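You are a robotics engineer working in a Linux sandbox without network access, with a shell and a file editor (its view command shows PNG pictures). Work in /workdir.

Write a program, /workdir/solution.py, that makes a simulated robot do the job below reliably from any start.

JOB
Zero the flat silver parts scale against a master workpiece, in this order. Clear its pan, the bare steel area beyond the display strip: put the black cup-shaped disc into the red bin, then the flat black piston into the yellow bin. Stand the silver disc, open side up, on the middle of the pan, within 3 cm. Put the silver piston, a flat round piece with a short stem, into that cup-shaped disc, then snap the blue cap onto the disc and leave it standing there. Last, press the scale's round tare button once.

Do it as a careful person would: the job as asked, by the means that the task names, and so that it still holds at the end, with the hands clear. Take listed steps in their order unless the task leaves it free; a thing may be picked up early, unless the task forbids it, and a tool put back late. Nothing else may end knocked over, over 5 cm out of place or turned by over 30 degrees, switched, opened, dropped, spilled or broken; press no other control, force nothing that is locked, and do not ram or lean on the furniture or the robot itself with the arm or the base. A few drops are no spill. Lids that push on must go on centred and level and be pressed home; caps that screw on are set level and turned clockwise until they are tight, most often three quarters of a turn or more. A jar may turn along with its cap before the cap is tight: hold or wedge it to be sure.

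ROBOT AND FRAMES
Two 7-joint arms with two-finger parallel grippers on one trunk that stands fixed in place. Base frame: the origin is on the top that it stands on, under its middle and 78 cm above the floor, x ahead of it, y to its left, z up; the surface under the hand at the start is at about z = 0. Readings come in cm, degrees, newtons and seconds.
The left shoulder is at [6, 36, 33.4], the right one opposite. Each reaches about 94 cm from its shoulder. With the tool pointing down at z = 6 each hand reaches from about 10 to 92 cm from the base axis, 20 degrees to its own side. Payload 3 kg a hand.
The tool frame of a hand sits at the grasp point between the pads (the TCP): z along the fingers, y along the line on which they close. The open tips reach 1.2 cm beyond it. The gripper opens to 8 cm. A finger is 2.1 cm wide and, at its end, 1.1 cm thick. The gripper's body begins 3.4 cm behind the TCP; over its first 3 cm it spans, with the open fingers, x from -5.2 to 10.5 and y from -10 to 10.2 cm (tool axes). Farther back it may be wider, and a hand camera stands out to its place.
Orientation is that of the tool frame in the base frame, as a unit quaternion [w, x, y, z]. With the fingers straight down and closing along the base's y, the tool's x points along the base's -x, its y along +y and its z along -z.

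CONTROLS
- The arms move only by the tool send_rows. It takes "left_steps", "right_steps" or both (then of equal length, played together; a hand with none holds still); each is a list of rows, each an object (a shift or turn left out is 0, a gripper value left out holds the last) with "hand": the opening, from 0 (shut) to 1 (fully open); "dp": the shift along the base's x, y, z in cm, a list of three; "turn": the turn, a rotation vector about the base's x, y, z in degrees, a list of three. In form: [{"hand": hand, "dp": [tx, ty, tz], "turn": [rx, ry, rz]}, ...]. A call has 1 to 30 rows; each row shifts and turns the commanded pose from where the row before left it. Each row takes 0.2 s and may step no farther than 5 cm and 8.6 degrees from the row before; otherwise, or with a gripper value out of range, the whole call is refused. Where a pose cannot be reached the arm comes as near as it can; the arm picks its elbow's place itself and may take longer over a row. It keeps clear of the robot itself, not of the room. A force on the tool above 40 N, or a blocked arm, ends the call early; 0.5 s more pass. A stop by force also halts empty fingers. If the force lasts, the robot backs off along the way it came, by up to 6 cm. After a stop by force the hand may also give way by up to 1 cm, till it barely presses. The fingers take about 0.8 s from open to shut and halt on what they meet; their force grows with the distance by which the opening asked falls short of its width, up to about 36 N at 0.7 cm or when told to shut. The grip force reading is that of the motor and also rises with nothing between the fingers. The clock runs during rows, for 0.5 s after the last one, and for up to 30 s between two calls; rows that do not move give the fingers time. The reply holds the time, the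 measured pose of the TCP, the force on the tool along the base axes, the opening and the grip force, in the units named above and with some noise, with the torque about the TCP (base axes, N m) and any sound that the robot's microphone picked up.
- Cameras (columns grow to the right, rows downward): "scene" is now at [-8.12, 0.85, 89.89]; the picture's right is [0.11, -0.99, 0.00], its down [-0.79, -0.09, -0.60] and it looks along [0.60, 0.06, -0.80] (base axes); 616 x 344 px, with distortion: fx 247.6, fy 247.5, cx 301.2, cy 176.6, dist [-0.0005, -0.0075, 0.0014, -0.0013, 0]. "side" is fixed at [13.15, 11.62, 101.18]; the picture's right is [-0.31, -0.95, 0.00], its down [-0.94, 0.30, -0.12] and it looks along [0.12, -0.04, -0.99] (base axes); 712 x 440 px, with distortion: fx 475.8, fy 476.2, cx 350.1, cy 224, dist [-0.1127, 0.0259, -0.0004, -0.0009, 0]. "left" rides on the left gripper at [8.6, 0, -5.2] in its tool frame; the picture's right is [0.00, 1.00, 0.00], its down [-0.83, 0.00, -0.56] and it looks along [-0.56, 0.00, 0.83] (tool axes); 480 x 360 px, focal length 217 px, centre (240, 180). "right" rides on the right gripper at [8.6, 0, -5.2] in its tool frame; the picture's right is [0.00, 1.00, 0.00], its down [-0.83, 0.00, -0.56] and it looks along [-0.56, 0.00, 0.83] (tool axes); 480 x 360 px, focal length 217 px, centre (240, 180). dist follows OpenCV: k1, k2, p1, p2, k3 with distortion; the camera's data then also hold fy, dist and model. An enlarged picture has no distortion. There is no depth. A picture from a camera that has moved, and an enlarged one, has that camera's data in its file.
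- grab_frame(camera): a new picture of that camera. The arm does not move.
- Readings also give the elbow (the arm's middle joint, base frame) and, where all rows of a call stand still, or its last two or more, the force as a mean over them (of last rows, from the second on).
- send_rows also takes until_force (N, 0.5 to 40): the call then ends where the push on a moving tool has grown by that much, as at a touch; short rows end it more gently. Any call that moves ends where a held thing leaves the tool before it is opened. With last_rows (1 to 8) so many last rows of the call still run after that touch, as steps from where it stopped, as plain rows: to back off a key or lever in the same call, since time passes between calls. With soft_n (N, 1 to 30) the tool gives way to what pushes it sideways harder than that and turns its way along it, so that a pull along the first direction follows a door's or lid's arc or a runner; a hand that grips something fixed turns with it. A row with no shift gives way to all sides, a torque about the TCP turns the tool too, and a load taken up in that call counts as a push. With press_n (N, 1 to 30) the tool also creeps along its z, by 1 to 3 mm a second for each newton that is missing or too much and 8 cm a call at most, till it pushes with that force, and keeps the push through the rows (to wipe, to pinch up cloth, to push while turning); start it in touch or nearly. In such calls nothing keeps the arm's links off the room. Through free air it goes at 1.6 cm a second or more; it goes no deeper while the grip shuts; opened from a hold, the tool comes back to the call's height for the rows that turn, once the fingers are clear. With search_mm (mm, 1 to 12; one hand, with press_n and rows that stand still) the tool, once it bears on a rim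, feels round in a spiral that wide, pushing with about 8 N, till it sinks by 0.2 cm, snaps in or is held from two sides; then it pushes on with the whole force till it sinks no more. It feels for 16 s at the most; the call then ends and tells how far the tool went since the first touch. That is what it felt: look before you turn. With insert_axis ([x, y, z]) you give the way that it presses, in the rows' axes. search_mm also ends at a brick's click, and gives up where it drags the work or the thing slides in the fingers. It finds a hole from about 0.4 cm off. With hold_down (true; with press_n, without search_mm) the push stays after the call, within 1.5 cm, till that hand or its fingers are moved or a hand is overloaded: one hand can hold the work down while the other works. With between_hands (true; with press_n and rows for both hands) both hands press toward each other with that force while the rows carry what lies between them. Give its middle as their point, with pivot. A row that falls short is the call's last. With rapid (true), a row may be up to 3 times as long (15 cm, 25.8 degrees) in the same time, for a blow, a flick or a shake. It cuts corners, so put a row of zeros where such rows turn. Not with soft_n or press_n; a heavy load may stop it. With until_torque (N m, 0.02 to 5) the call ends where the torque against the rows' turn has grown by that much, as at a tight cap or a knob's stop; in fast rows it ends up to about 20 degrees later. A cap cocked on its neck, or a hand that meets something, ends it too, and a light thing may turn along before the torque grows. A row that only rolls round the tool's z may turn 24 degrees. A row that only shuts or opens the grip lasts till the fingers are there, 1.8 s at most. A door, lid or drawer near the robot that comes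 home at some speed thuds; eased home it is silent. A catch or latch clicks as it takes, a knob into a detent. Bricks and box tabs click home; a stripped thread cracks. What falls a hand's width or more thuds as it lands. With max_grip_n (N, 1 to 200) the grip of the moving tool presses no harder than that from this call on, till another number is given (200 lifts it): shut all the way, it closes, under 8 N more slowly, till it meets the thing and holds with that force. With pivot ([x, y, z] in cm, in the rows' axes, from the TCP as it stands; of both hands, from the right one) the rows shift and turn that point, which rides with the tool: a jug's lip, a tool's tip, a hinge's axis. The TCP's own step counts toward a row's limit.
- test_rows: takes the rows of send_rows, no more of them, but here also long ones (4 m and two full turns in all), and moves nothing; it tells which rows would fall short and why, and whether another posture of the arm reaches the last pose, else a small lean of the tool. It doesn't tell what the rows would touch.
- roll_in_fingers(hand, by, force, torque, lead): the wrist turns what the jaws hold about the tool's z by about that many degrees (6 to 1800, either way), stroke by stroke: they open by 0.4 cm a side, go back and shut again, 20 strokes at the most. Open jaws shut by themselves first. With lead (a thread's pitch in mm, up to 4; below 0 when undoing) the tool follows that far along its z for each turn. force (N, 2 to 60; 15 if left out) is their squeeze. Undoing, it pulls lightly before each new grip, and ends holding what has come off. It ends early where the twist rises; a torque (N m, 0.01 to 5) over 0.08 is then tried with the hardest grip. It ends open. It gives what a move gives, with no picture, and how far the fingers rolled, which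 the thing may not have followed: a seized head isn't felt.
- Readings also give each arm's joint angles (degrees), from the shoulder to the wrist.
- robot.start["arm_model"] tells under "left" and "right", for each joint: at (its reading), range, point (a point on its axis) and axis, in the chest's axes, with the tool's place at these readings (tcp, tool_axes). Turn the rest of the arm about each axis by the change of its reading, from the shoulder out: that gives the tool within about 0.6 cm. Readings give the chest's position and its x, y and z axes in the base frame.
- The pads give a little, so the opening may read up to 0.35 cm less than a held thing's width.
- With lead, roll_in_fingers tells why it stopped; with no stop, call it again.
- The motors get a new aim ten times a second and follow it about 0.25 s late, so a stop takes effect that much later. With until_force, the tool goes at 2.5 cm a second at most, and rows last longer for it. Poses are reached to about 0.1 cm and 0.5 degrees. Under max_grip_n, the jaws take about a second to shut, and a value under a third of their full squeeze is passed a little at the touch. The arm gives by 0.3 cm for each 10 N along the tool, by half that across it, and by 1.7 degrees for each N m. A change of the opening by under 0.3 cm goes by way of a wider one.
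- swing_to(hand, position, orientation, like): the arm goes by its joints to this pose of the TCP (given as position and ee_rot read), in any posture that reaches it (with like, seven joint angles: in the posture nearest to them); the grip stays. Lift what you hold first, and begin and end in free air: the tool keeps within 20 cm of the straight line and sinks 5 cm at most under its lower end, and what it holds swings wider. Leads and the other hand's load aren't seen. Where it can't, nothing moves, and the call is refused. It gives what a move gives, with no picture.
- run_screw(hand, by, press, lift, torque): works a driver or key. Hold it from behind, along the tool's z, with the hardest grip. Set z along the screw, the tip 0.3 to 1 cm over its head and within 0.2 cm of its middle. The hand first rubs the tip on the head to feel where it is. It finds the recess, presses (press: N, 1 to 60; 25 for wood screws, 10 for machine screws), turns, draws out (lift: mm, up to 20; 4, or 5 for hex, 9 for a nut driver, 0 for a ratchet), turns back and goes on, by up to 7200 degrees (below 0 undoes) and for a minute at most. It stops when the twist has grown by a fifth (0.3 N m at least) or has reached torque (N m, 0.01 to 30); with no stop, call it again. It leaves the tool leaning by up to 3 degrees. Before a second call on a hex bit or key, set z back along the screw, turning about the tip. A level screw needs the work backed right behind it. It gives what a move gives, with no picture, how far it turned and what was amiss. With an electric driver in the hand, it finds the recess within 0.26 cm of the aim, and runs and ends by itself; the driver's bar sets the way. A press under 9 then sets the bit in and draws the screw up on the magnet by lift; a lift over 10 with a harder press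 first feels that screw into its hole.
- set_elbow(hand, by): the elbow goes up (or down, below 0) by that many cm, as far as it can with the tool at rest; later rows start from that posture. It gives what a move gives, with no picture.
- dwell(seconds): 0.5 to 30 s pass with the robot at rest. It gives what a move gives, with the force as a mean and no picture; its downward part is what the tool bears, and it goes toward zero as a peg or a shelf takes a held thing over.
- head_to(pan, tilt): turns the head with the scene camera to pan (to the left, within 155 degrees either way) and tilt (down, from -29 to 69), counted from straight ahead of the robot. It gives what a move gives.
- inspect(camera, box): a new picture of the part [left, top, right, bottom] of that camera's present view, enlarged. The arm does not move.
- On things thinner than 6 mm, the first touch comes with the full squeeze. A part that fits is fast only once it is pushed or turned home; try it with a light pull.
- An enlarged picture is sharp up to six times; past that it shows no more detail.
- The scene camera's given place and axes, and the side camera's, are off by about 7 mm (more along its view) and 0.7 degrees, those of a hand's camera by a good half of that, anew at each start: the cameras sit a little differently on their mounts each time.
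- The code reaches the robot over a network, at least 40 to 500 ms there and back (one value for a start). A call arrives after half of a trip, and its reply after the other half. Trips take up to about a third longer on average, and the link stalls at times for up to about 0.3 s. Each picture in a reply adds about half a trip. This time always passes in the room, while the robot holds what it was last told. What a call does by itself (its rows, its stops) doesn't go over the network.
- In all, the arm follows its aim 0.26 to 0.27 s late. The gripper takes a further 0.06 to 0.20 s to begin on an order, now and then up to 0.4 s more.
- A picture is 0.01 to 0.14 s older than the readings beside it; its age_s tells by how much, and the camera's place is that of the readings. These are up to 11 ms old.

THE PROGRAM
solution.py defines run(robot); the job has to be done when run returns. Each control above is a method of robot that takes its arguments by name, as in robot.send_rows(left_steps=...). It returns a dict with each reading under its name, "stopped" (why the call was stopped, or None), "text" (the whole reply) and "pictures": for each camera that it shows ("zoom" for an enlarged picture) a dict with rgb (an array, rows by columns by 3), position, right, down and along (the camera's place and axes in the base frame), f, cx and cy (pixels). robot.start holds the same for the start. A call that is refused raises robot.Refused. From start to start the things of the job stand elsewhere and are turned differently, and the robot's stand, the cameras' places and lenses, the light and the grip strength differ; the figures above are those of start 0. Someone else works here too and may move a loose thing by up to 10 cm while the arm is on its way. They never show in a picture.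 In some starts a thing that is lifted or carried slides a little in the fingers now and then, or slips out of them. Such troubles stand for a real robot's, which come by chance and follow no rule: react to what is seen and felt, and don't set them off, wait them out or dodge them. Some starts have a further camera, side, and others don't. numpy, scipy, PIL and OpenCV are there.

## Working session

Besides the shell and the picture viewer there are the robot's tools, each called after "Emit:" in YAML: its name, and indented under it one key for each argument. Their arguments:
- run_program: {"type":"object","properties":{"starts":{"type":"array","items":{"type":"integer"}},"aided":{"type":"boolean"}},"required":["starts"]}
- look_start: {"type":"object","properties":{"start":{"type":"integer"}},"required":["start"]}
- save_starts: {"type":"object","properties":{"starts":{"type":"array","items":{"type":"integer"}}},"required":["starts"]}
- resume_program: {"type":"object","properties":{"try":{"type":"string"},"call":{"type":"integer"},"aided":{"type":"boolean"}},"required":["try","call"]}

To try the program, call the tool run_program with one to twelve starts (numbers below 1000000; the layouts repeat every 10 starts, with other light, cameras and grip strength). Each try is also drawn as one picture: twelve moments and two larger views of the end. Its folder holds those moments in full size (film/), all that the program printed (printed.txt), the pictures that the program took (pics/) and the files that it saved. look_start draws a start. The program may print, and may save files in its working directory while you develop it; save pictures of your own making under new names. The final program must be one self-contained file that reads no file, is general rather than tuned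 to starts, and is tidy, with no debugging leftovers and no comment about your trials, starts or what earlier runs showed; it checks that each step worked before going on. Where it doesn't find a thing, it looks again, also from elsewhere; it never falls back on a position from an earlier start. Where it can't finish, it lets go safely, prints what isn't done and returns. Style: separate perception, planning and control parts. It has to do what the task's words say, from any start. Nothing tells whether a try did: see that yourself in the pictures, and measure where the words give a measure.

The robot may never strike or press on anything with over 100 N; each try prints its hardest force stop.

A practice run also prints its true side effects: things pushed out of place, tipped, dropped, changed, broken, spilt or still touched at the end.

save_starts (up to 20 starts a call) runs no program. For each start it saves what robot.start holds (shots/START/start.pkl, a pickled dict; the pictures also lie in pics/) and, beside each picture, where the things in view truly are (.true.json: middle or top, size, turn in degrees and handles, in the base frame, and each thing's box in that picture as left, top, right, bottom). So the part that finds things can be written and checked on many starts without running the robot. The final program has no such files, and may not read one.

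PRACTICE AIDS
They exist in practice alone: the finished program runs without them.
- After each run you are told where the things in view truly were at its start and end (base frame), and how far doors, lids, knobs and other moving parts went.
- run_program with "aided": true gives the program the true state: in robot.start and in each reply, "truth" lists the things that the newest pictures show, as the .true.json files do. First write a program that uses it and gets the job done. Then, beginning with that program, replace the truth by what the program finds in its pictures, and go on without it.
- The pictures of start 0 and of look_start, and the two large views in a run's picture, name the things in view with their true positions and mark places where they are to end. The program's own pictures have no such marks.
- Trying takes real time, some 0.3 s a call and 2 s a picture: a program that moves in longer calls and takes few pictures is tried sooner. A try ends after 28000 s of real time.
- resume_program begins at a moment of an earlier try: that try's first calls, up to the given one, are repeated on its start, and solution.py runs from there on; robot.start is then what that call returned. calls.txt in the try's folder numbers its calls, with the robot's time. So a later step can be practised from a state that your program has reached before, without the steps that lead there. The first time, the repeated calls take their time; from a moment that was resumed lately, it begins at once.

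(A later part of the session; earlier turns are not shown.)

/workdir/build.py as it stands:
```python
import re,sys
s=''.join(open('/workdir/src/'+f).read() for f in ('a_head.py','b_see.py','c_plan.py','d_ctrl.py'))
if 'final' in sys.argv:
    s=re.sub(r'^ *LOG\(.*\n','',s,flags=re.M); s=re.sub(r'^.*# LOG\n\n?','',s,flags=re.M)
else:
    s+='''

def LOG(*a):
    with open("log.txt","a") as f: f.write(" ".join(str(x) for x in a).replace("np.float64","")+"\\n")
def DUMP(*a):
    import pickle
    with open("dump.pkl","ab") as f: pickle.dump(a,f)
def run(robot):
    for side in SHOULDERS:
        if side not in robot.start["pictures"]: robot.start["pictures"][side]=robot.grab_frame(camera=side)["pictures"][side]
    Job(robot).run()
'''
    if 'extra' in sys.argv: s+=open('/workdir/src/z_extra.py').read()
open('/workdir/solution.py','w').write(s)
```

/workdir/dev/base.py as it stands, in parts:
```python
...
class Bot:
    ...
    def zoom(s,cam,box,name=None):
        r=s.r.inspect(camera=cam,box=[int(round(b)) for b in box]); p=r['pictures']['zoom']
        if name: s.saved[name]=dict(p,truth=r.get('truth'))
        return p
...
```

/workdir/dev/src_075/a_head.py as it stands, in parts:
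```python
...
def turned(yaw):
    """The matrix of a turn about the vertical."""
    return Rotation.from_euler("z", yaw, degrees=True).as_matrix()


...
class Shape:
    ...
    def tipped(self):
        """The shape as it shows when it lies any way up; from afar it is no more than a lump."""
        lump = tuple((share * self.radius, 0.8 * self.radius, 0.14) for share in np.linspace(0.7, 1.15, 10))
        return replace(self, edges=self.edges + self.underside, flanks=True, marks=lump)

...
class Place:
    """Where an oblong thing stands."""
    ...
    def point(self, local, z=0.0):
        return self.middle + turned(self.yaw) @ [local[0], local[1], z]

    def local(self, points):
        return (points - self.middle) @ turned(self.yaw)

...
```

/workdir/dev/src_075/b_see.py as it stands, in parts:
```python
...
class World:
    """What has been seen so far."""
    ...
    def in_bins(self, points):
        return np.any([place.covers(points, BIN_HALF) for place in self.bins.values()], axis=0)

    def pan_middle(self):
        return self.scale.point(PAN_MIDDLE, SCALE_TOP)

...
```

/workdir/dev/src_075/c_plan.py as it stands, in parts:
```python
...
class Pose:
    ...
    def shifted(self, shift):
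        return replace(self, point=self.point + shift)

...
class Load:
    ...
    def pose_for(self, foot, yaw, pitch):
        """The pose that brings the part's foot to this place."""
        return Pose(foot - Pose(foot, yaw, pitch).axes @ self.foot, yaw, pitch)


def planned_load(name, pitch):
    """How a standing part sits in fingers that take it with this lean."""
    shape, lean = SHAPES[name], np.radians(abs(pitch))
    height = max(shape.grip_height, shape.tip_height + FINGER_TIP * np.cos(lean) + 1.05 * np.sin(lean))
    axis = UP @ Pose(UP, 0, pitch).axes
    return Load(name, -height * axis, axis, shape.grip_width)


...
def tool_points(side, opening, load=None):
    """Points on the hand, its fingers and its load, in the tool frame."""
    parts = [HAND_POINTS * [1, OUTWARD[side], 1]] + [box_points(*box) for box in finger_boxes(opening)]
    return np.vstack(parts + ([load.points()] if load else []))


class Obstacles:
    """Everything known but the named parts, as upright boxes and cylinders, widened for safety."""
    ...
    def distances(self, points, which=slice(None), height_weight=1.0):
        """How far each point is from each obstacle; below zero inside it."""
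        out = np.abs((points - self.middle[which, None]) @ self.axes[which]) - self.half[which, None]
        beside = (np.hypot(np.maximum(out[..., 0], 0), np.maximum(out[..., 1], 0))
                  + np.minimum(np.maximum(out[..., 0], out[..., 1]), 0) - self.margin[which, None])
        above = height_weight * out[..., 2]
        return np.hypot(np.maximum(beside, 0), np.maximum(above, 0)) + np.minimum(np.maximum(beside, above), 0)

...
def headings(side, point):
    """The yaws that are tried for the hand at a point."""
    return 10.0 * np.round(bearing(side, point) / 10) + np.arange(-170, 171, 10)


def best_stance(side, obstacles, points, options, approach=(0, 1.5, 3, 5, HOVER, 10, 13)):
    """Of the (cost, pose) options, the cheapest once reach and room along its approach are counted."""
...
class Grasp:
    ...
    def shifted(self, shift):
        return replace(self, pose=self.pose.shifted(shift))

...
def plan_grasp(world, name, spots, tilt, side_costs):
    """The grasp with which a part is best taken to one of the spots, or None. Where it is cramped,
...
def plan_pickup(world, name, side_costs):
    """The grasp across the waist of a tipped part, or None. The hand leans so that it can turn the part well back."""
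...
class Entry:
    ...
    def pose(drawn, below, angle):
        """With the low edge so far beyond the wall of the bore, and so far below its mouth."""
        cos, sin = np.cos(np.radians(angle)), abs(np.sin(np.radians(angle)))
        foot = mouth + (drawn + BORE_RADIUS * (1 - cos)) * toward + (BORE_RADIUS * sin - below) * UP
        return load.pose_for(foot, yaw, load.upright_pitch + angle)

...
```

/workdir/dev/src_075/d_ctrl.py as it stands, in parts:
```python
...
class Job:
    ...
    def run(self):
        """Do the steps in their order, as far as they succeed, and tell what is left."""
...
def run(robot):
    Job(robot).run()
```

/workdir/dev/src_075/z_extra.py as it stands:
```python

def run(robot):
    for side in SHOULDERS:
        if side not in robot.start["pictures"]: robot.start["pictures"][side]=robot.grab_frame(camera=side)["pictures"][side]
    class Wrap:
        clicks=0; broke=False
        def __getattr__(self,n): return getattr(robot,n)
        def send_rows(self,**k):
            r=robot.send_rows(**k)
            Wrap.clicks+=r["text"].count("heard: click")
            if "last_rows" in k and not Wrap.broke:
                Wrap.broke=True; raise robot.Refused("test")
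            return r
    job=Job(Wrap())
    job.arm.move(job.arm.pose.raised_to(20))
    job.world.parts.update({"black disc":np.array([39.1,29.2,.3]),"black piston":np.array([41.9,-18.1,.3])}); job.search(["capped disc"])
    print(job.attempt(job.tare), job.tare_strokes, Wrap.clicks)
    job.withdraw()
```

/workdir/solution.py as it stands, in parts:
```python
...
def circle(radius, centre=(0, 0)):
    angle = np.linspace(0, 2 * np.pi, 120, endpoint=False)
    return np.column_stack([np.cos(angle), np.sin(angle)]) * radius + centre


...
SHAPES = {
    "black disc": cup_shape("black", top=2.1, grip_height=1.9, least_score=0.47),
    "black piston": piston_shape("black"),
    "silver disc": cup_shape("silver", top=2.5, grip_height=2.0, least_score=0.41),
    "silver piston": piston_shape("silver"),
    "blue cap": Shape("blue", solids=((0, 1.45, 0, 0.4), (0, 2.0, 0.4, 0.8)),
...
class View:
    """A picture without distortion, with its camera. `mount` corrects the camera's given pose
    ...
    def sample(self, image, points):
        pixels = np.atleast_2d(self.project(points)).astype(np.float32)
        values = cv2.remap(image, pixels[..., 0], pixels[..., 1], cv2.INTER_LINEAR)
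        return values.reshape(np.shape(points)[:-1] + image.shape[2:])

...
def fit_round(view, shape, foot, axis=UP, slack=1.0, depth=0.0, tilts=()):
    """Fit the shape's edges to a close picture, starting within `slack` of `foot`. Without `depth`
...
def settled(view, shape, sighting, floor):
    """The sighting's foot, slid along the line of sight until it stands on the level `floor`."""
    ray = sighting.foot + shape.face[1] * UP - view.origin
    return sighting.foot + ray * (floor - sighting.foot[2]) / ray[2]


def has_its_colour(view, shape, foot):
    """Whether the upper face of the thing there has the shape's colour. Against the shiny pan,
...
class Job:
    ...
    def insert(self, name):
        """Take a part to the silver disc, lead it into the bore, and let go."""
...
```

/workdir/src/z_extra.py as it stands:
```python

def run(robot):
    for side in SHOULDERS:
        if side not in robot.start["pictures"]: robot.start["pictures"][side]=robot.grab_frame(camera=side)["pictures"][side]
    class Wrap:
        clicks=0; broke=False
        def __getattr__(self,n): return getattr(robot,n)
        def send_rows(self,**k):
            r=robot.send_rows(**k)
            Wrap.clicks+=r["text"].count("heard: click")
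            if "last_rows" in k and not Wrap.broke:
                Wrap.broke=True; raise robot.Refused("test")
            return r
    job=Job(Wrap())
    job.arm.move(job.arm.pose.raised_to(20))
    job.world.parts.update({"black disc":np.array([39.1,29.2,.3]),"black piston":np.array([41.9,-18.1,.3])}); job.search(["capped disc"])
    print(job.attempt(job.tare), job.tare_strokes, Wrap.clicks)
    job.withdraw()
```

View /tmp/m.png

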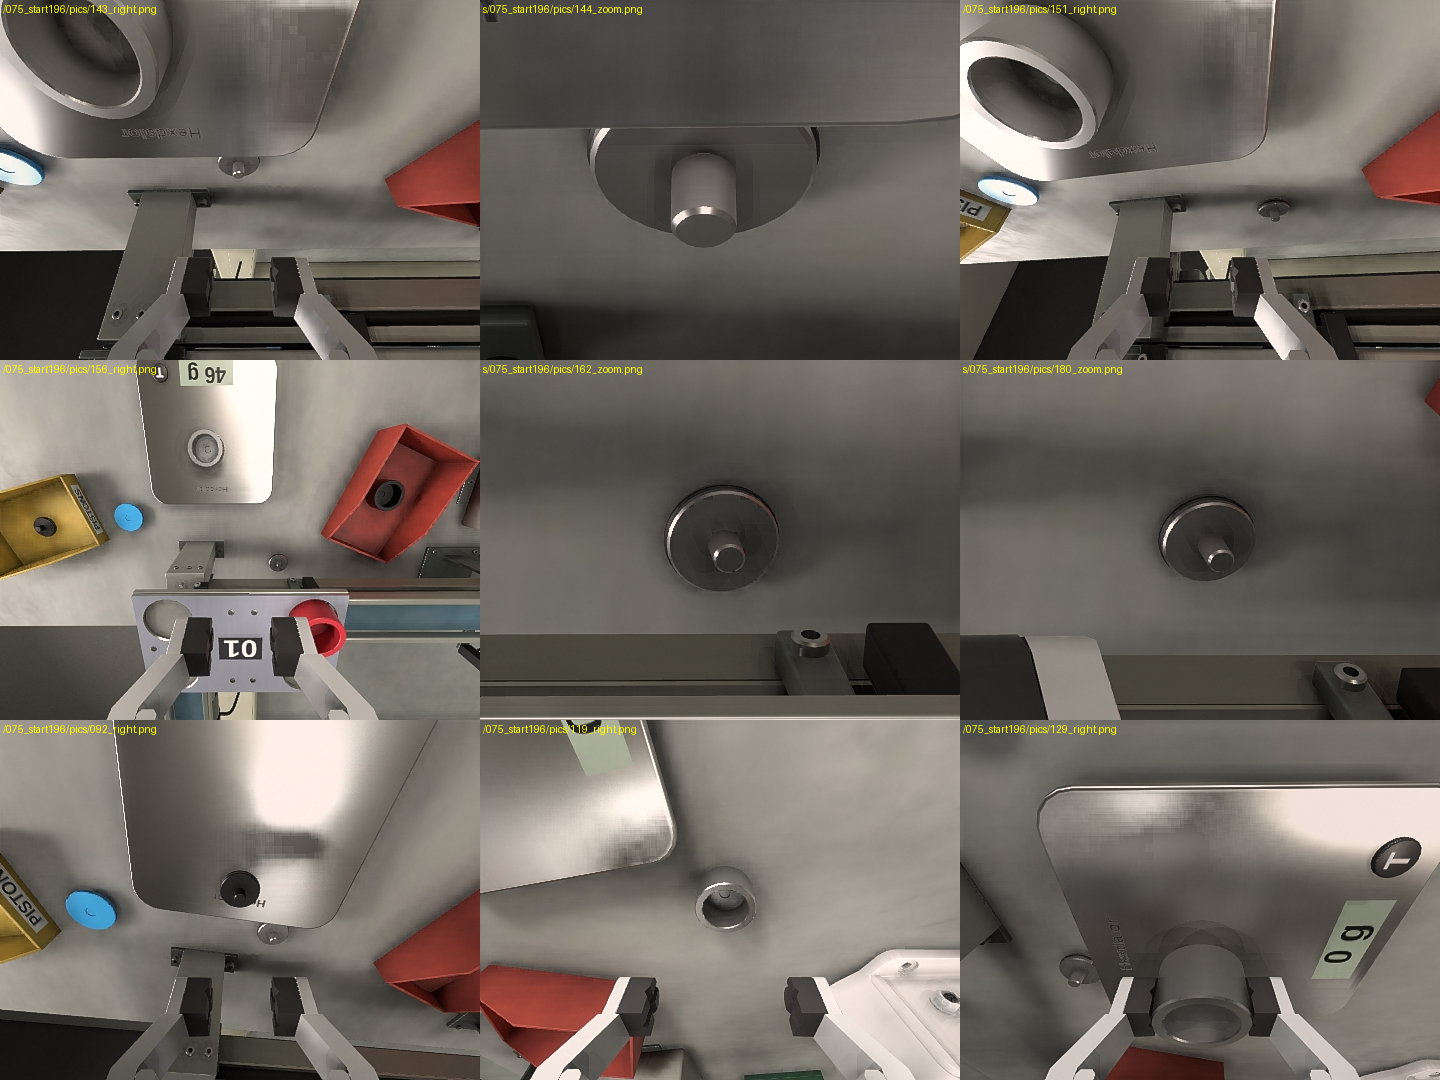

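```bash
cd /workdir && python build.py && cp solution.py dev/devsol.py && cp dev/final_075.py solution.py && python - <<'E'
import sys,json,numpy as np,cv2,glob,re
sys.path.insert(0,'dev')
import devsol as S
def load(p):
    d=json.load(open(p+'.json')); d={k:(np.array(v) if isinstance(v,list) else v) for k,v in d.items()}
    d['rgb']=cv2.cvtColor(cv2.imread(p+'.png'),cv2.COLOR_BGR2RGB); return d
sh=S.SHAPES['silver piston']
for n in ('162','180'):
    v=S.View(load(f'runs/075_start196/pics/{n}_zoom'))
    s=S.fit_round(v,sh,np.array([47.8,15.6,0]),slack=1.2,depth=1.5)
    f=S.settled(v,sh,s,0.0)
    ring=lambda r,z: f+np.column_stack([S.circle(r),np.full(120,z)])
    b=v.rgb.max(-1)
    print(n,s.foot.round(2),round(s.score,2),S.has_its_colour(v,sh,f),np.median(v.sample(b,ring(*sh.face))),np.median(v.sample(b,ring(sh.radius+.9,0))))
# displacements seen in unaided dev logs
ev=[];N=0
for f in sorted(glob.glob('runs/*/log.txt')):
    r=int(f[5:8])
    if r not in (26,28,32,45,46,49,52,56,66,67,68): continue
    N+=1; first={}; slipped=set(); done=set()
    for l in open(f):
        m=re.match(r'SETBACK the (.*) slipped',l)
        if m: slipped.add(m.group(1))
        m=re.match(r'gripped (\w+ \w+)',l)
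        if m: done.add(m.group(1))
        m=re.match(r'sight (\w+ \w+) \[(.*)\] -> \[(.*)\] ([\d.]+)',l)
        if m and float(m.group(4))>0.5 and m.group(1) in ('silver piston','silver disc','blue cap','black disc','black piston') and m.group(1) not in done:
            p=np.array([float(x) for x in m.group(3).split()])[:2]; n=m.group(1)
            if n not in first: first[n]=p
            elif np.linalg.norm(p-first[n])>2: ev.append((n,f[5:17],first[n].round(1),(p-first[n]).round(1))); done.add(n)
print(N,len(ev))
for e in sorted(ev,key=lambda e:e[0]): print(*e, np.linalg.norm(e[3]).round(1))
E
```

```text
162 [48.11 15.74  0.3 ] 0.66 False 50.5 80.5
180 [48.13 15.79  0.42] 0.64 False 48.0 79.5
128 37
black disc 028_start62/ [15.3  9.4] [ 11.  -18.7] 21.7
black disc 032_start64/ [22.3  0.5] [3.4 3.7] 5.0
black disc 032_start66/ [19.7 18.2] [  7.3 -16.4] 18.0
black disc 032_start68/ [15.3  6.8] [  7.2 -19.6] 20.9
black disc 045_start78/ [ 22.2 -12.6] [-3.8  7.7] 8.6
black disc 045_start82/ [15.8 10. ] [ 10.9 -18.8] 21.7
black disc 046_start87/ [41.3  1.4] [-7.4 -3.6] 8.2
black disc 046_start92/ [15.8 10. ] [ 10.8 -18.7] 21.6
black disc 049_start101 [25.8 -6. ] [5.6 5. ] 7.5
black disc 049_start108 [14.6  6.6] [  7.4 -19.6] 21.0
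black disc 052_start113 [25.2  2.7] [-5.2  0.5] 5.2
black disc 052_start120 [31.   6.7] [-2.8  7.6] 8.1
black disc 056_start142 [15.4  9.2] [ 11.  -18.7] 21.7
black disc 066_start157 [40.8  1.5] [-5.5 -2.6] 6.1
black disc 068_start182 [15.8  9.7] [ 11.  -18.8] 21.8
black piston 032_start68/ [23.7 -4. ] [-6.9 -4.2] 8.1
black piston 046_start88/ [23.5 -4.5] [-8.  -5.1] 9.5
black piston 049_start108 [23.1 -4.2] [-6.7  1.9] 7.0
black piston 056_start126 [35.   5.8] [-9.3 -1.4] 9.4
black piston 066_start156 [35.3  5.7] [-5.1  5.1] 7.2
black piston 067_start176 [35.5  5.7] [-4.4  5.4] 7.0
black piston 068_start182 [24.7 -2.4] [-4.6 -3.1] 5.5
black piston 068_start188 [23.9 -4.2] [-5.6 -3.7] 6.7
blue cap 032_start66/ [27.   1.8] [13.6 -7. ] 15.3
silver disc 028_start57/ [35.  14.1] [-8.6  4. ] 9.5
silver disc 032_start69/ [29.5  9.8] [ 9.5 -1.3] 9.6
silver disc 052_start114 [16.7 18.3] [3.8 6.2] 7.3
silver disc 066_start160 [25.4 22.3] [-6.8  1.9] 7.1
silver disc 067_start175 [14.1 10.7] [ 7.7 -0.2] 7.7
silver disc 068_start180 [24.9 22.2] [5.7 5.4] 7.9
silver disc 068_start185 [14.4 10.7] [-3.5 -4.2] 5.5
silver disc 068_start187 [35.2 14.5] [8.1 5. ] 9.5
silver disc 068_start189 [29.2  9.7] [ 9.6 -2.3] 9.9
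silver disc 068_start190 [25.5 22.4] [0.2 7.2] 7.2
silver piston 028_start49/ [44.3 -0. ] [-5.5 -2.5] 6.0
silver piston 032_start71/ [39.8  4.8] [ 1.7 -7.6] 7.8
silver piston 067_start169 [44.4  0.6] [-3.6  6.4] 7.3
```

```bash
cd /workdir && cat > dev/reachsim.py <<'E'
import sys,numpy as np
sys.path.insert(0,'dev')
import devsol as S
from multiprocessing import Pool
# pan, red, yellow, silver disc, silver piston, pallet
L={0:((33.3,10.2),(39.5,31,-84),(49.5,-13.6,88),(25.3,22.3),(48,10.4),(59.5,9.8)),
1:((28.3,-.5),(30.3,30.7,11),(35.9,-24,-4),(24.5,16.5),(39.4,4.1),(54.5,9.8)),
2:((23.3,-4.8),(28.5,18.9,-75),(39.5,-29.2,172),(15.5,9.5),(35.5,-1.4),(49.5,4.8)),
3:((20.8,6.1),(26.4,27,-171),(40.6,-28.5,78),(17.5,17),(36.9,4.2),(49.5,9.8)),
4:((23.3,5.5),(32.3,23,-165),(38.4,-29,-23),(16.5,18.2),(35.9,7.1),(49.5,4.8)),
5:((28.3,-2.8),(29,24.2,-152),(37.3,-34.8,-7),(13.9,10.1),(39.3,8.5),(54.5,4.8)),
6:((31.8,6.1),(38.2,29.2,-23),(41.5,-18.4,107),(19.7,17.7),(40.5,10),(49.5,9.8)),
7:((36.7,1.1),(38.3,28,21),(47.9,-24.4,166),(34.9,14.4),(47.3,9.6),(59.5,4.8)),
8:((23.3,-7.9),(23.7,18.7,-157),(27.2,-35.9,-140),(14.9,6.4),(39.8,.6),(49.5,4.8)),
9:((28.3,-7.9),(32.4,23.5,101),(37.8,-38.9,180),(29.2,9.7),(44.6,.3),(54.5,-.2))}
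def world(k):
    pan,r,y,d,p,pal=L[k]; w=S.World()
    w.scale=S.Place(pan[0]-1.8,pan[1],0); w.pallet=S.Place(*pal,0); w.bins={'red':S.Place(*r),'yellow':S.Place(*y)}
    w.parts={'silver disc':np.r_[d,0.],'silver piston':np.r_[p,0.],'blue cap':np.array([pan[0]+8.7,pan[1]-12.05,0])}
    return w
def job(a):
    k,name,seed=a; rng=np.random.default_rng(seed); w=world(k)
    if name!='silver disc': w.parts['silver disc']=w.pan_middle()
    if name=='blue cap': del w.parts['silver piston']
    o=S.Obstacles(w,[name],0); p0=w.parts[name]
    while True:
        t=rng.uniform(0,2*np.pi); p=p0+rng.uniform(5,10)*np.array([np.cos(t),np.sin(t),0])
        if o.distances(p[None]+0.5*S.UP,height_weight=100).min()>S.SHAPES[name].radius+0.3 and not w.in_bins(p): break
    w.parts[name]=p
    spots=[(0.,w.pan_middle()+(0 if name=='silver disc' else 2.5)*S.UP)]
    g=S.plan_grasp(w,name,spots,0,{'left':3,'right':0})
    return k,name,g is not None,w.pallet.local(p)[:2]
if __name__=='__main__':
    import os
    with Pool(os.cpu_count()) as P: R=P.map(job,[(k,n,100*k+s) for k in L for n in ('silver piston','blue cap','silver disc') for s in range(14)])
    for n in ('silver piston','blue cap','silver disc'):
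        r=[x for x in R if x[1]==n]; print(n,sum(not x[2] for x in r),len(r))
        print(sorted((round(x[3][0],1),round(x[3][1],1),x[0]) for x in r if not x[2]))
        print('ok max',sorted((round(x[3][0],1),round(x[3][1],1)) for x in r if x[2])[-6:])
E
nproc; time timeout 560 python dev/reachsim.py | sed 's/np.float64//g'
```

```text
2
silver piston 26 140
[((-13.2), (6.0), 6), ((-8.4), (-7.9), 0), ((-7.7), (-8.4), 6), ((-7.1), (-4.1), 0), ((-6.9), (-4.4), 6), ((-6.8), (6.7), 6), ((-6.7), (-4.3), 6), ((-6.6), (8.7), 4), ((-6.5), (-3.3), 3), ((-6.5), (0.7), 7), ((-6.5), (4.4), 4), ((-6.3), (-6.6), 2), ((-6.2), (-0.2), 0), ((-5.7), (-1.0), 0), ((-5.5), (8.3), 0), ((-5.4), (5.7), 6), ((-5.1), (5.7), 7), ((-5.0), (-11.2), 8), ((-4.7), (0.7), 9), ((-4.0), (-0.2), 6), ((-4.0), (1.2), 7), ((-4.0), (6.6), 9), ((-3.8), (0.2), 9), ((-3.6), (0.2), 7), ((-2.9), (3.4), 6), ((-2.0), (6.0), 6)]
ok max [((-7.1), (-10.3)), ((-7.0), (2.2)), ((-7.0), (3.5)), ((-7.0), (9.6)), ((-6.3), (6.0)), ((-6.2), (3.8))]
blue cap 4 140
[((-11.7), (-13.3), 0), ((-8.9), (-7.1), 0), ((-6.8), (-9.2), 6), ((-2.9), (-12.5), 6)]
ok max [((-5.5), (-20.3)), ((-4.0), (-16.1)), ((-3.7), (-15.2)), ((-1.9), (-14.5)), ((-1.7), (-19.5)), ((-0.7), (-15.3))]
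silver disc 1 140
[((-33.9), (22.7), 4)]
ok max [((-19.7), (11.2)), ((-19.2), (9.6)), ((-18.8), (6.6)), ((-17.5), (10.5)), ((-16.8), (7.7)), ((-16.5), (12.7))]
real	0m43.320s
user	1m24.060s
sys	0m1.508s
```

```bash
cd /workdir && cat > dev/reach2.py <<'E'
import sys,numpy as np,itertools
sys.path.insert(0,'dev')
import devsol as S
from reachsim import world
C=[(-13.2,6.0,6),(-8.4,-7.9,0),(-7.7,-8.4,6),(-7.1,-4.1,0),(-6.9,-4.4,6),(-6.8,6.7,6),(-6.7,-4.3,6),(-6.6,8.7,4),(-6.5,-3.3,3),(-6.5,.7,7),(-6.5,4.4,4),(-6.3,-6.6,2),(-6.2,-.2,0),(-5.7,-1,0),(-5.5,8.3,0),(-5.4,5.7,6),(-5.1,5.7,7),(-5,-11.2,8),(-4.7,.7,9),(-4,-.2,6),(-4,6.6,9),(-2.9,3.4,6)]
name='silver piston'
for x,y,k in C:
    w=world(k); w.parts['silver disc']=w.pan_middle(); p=w.parts[name]=w.pallet.point((x,y))
    w.tipped[name]=S.UP; g=S.plan_pickup(w,name,{'left':3,'right':0})
    o=S.Obstacles(w,[name],S.TIGHT_MARGIN); res=[]
    for aside in (0,0.6):
        best=(np.inf,None)
        for side in ('right','left'):
            opts=[]
            for pitch in np.arange(10,36,2.5):
                ld=S.planned_load(name,pitch)
                opts+=[(0.1*pitch,(lambda q:q.shifted(aside*S.turned(yaw)[:,0]*-1))(ld.pose_for(p,yaw,pitch))) for yaw in S.headings(side,p)]
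            best=min(best,S.best_stance(side,o,S.tool_points(side,1.6),opts),key=lambda b:b[0])
        res.append(best[1] and (best[1].yaw,best[1].pitch))
    print(x,y,k,g and (g.pose.yaw,g.pose.pitch),res)
E
python dev/reach2.py | sed 's/np.float64//g'
```

```text
-13.2 6.0 6 None [None, None]
-8.4 -7.9 0 None [None, ((20.0), (20.0))]
-7.7 -8.4 6 None [None, ((0.0), (22.5))]
-7.1 -4.1 0 None [((0.0), (32.5)), ((0.0), (27.5))]
-6.9 -4.4 6 None [None, None]
-6.8 6.7 6 None [None, None]
-6.7 -4.3 6 None [None, None]
-6.6 8.7 4 None [None, ((0.0), (22.5))]
-6.5 -3.3 3 None [None, ((0.0), (32.5))]
-6.5 0.7 7 None [None, None]
-6.5 4.4 4 None [None, ((-20.0), (32.5))]
-6.3 -6.6 2 None [None, None]
-6.2 -0.2 0 None [None, ((-10.0), (32.5))]
-5.7 -1 0 None [None, None]
-5.5 8.3 0 None [((-10.0), (32.5)), ((0.0), (32.5))]
-5.4 5.7 6 None [None, None]
-5.1 5.7 7 None [None, ((0.0), (32.5))]
-5 -11.2 8 None [((60.0), (32.5)), ((70.0), (30.0))]
-4.7 0.7 9 None [None, None]
-4 -0.2 6 None [None, None]
-4 6.6 9 None [None, None]
-2.9 3.4 6 None [None, None]
```

```bash
cd /workdir && cat > dev/ratios.py <<'E'
import sys,json,numpy as np,cv2,glob,re
sys.path.insert(0,'dev')
import devsol as S
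from reachsim import L
from multiprocessing import Pool
def load(p):
    d=json.load(open(p)); d={k:(np.array(v) if isinstance(v,list) else v) for k,v in d.items()}
    d['rgb']=cv2.cvtColor(cv2.imread(p[:-4]+'png'),cv2.COLOR_BGR2RGB); return d
def job(run):
    k=int(run.split('start')[1])%10; pan,r,y,d,p,pal=L[k]; out=[]
    T={'silver disc':np.r_[d,0.],'silver piston':np.r_[p,0.],'black disc':np.r_[r[:2],.3],'black piston':np.r_[y[:2],.3]}
    for f in sorted(glob.glob(run+'/pics/*zoom.json')):
        j=json.load(open(f))
        if j['f']<650: continue
        for n,t in T.items():
            P=t+[0,0,.8]-np.array(j['position']); c=np.array([P@j['right'],P@j['down'],P@j['along']])
            if c[2]>(22 if 'silver' in n else 12) and np.linalg.norm(c[:2]-(np.array([240,180])-[j['cx'],j['cy']])*c[2]/j['f'])<2.5:
                v=S.View(load(f)); sh=S.SHAPES[n]; s=S.fit_round(v,sh,t,slack=2.5,depth=1.5)
                if s.score>.5:
                    ft=S.settled(v,sh,s,t[2]); ring=lambda r,z: ft+np.column_stack([S.circle(r),np.full(120,z)]); b=v.rgb.max(-1)
                    out.append((n,np.median(v.sample(b,ring(*sh.face)))/max(1,np.median(v.sample(b,ring(sh.radius+.9,0)))),f))
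    return out
if __name__=='__main__':
    with Pool(2) as P: R=sum(P.map(job,sorted(glob.glob('runs/06[678]_*')+glob.glob('runs/075_*')+glob.glob('runs/056_*'))),[])
    for n in ('silver disc','silver piston','black disc','black piston'):
        v=np.array([r[1] for r in R if r[0]==n]); print(n,len(v),np.percentile(v,[0,2,10,50,90,98,100]).round(2))
E
time timeout 560 python dev/ratios.py
```

```text
silver disc 100 [1.16 1.17 1.22 1.53 2.11 2.44 2.48]
silver piston 60 [0.91 0.92 0.97 1.24 1.65 1.67 1.71]
black disc 56 [0.44 0.44 0.46 0.55 0.73 0.77 0.79]
black piston 52 [0.21 0.21 0.23 0.35 0.63 0.76 0.82]
real	0m35.830s
user	0m57.020s
sys	0m8.419s
```

```bash
cd /workdir && ls && grep -n "def has_its_colour" -A40 src/b_see.py && wc -l src/*.py solution.py && diff solution.py dev/final_075.py && echo same
```

```text
build.py
dev
pics
runs
shots
solution.py
src
start0
384:def has_its_colour(view, shape, foot):
385-    """Whether the upper face of the thing there has the shape's colour. Against the shiny pan,
386-    black and silver cannot be told apart."""
387-    def ring(radius, z):
388-        return foot + np.column_stack([circle(radius), np.full(120, z)])
389-
390-    face, around, brightness = ring(*shape.face), ring(shape.radius + 0.9, 0), view.rgb.max(-1)
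391-    if np.median(view.sample(brightness, face)) < 0.68 * np.median(view.sample(brightness, around)):
392-        colour = "black"
393-    else:
394-        colour = "blue" if view.sample(colour_mask(view.rgb, "blue"), face).mean() > 0.7 else "silver"
395-    return colour == shape.colour or (foot[2] > 0 and shape.colour != "blue")
396-
397-
398-def fit_mount(looks, height):
399-    """A hand camera's mount error from looks at one still point of known height.
400-    Each look is the picture and the point in the camera's axes. Also gives each look's misfit."""
401-    def misfits(values):
402-        errors = []
403-        for picture, seen in looks:
404-            view = View(picture, values[:6])
405-            error = (np.r_[values[6:], height] - view.origin) @ view.axes - seen
406-            errors.append(error @ frame_about(seen) * [1, 1, 0.1])
407-        return np.array(errors)
408-
409-    first = View(looks[0][0])
410-    prior = 0.01 / np.array([0.5, 0.5, 0.5, 0.008, 0.008, 0.008])
411-    fit = least_squares(lambda values: np.r_[misfits(values).ravel(), values[:6] * prior],
412-                        np.r_[np.zeros(6), (first.origin + first.axes @ looks[0][1])[:2]],
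413-                        loss="soft_l1", f_scale=0.015, x_scale=[1, 1, 1, 0.05, 0.05, 0.05, 1, 1])
414-    return fit.x[:6], np.linalg.norm(misfits(fit.x), axis=1)
415-
416-
417-def display_reads_zero(view, scale):
418-    """Whether the display shows two signs of which the first is a ring: '0 g'."""
419-    grid = Grid(DISPLAY, np.subtract(DISPLAY_HALF, 0.2), 0.025)
420-    points = grid.points(SCALE_TOP)[::-1, ::-1] @ turned(scale.yaw).T + scale.middle
421-    grey = view.sample(cv2.cvtColor(view.rgb, cv2.COLOR_RGB2GRAY), points)
422-    shade = cv2.morphologyEx(cv2.GaussianBlur(grey, (0, 0), 1), cv2.MORPH_BLACKHAT, np.ones((21, 21)))
423-    _, ink = cv2.threshold(shade, 0, 255, cv2.THRESH_OTSU)
424-    contours, links = cv2.findContours(ink, cv2.RETR_CCOMP, cv2.CHAIN_APPROX_SIMPLE)
   187 src/a_head.py
   543 src/b_see.py
   457 src/c_plan.py
   812 src/d_ctrl.py
    18 src/z_extra.py
  1965 solution.py
  3982 total
same
```

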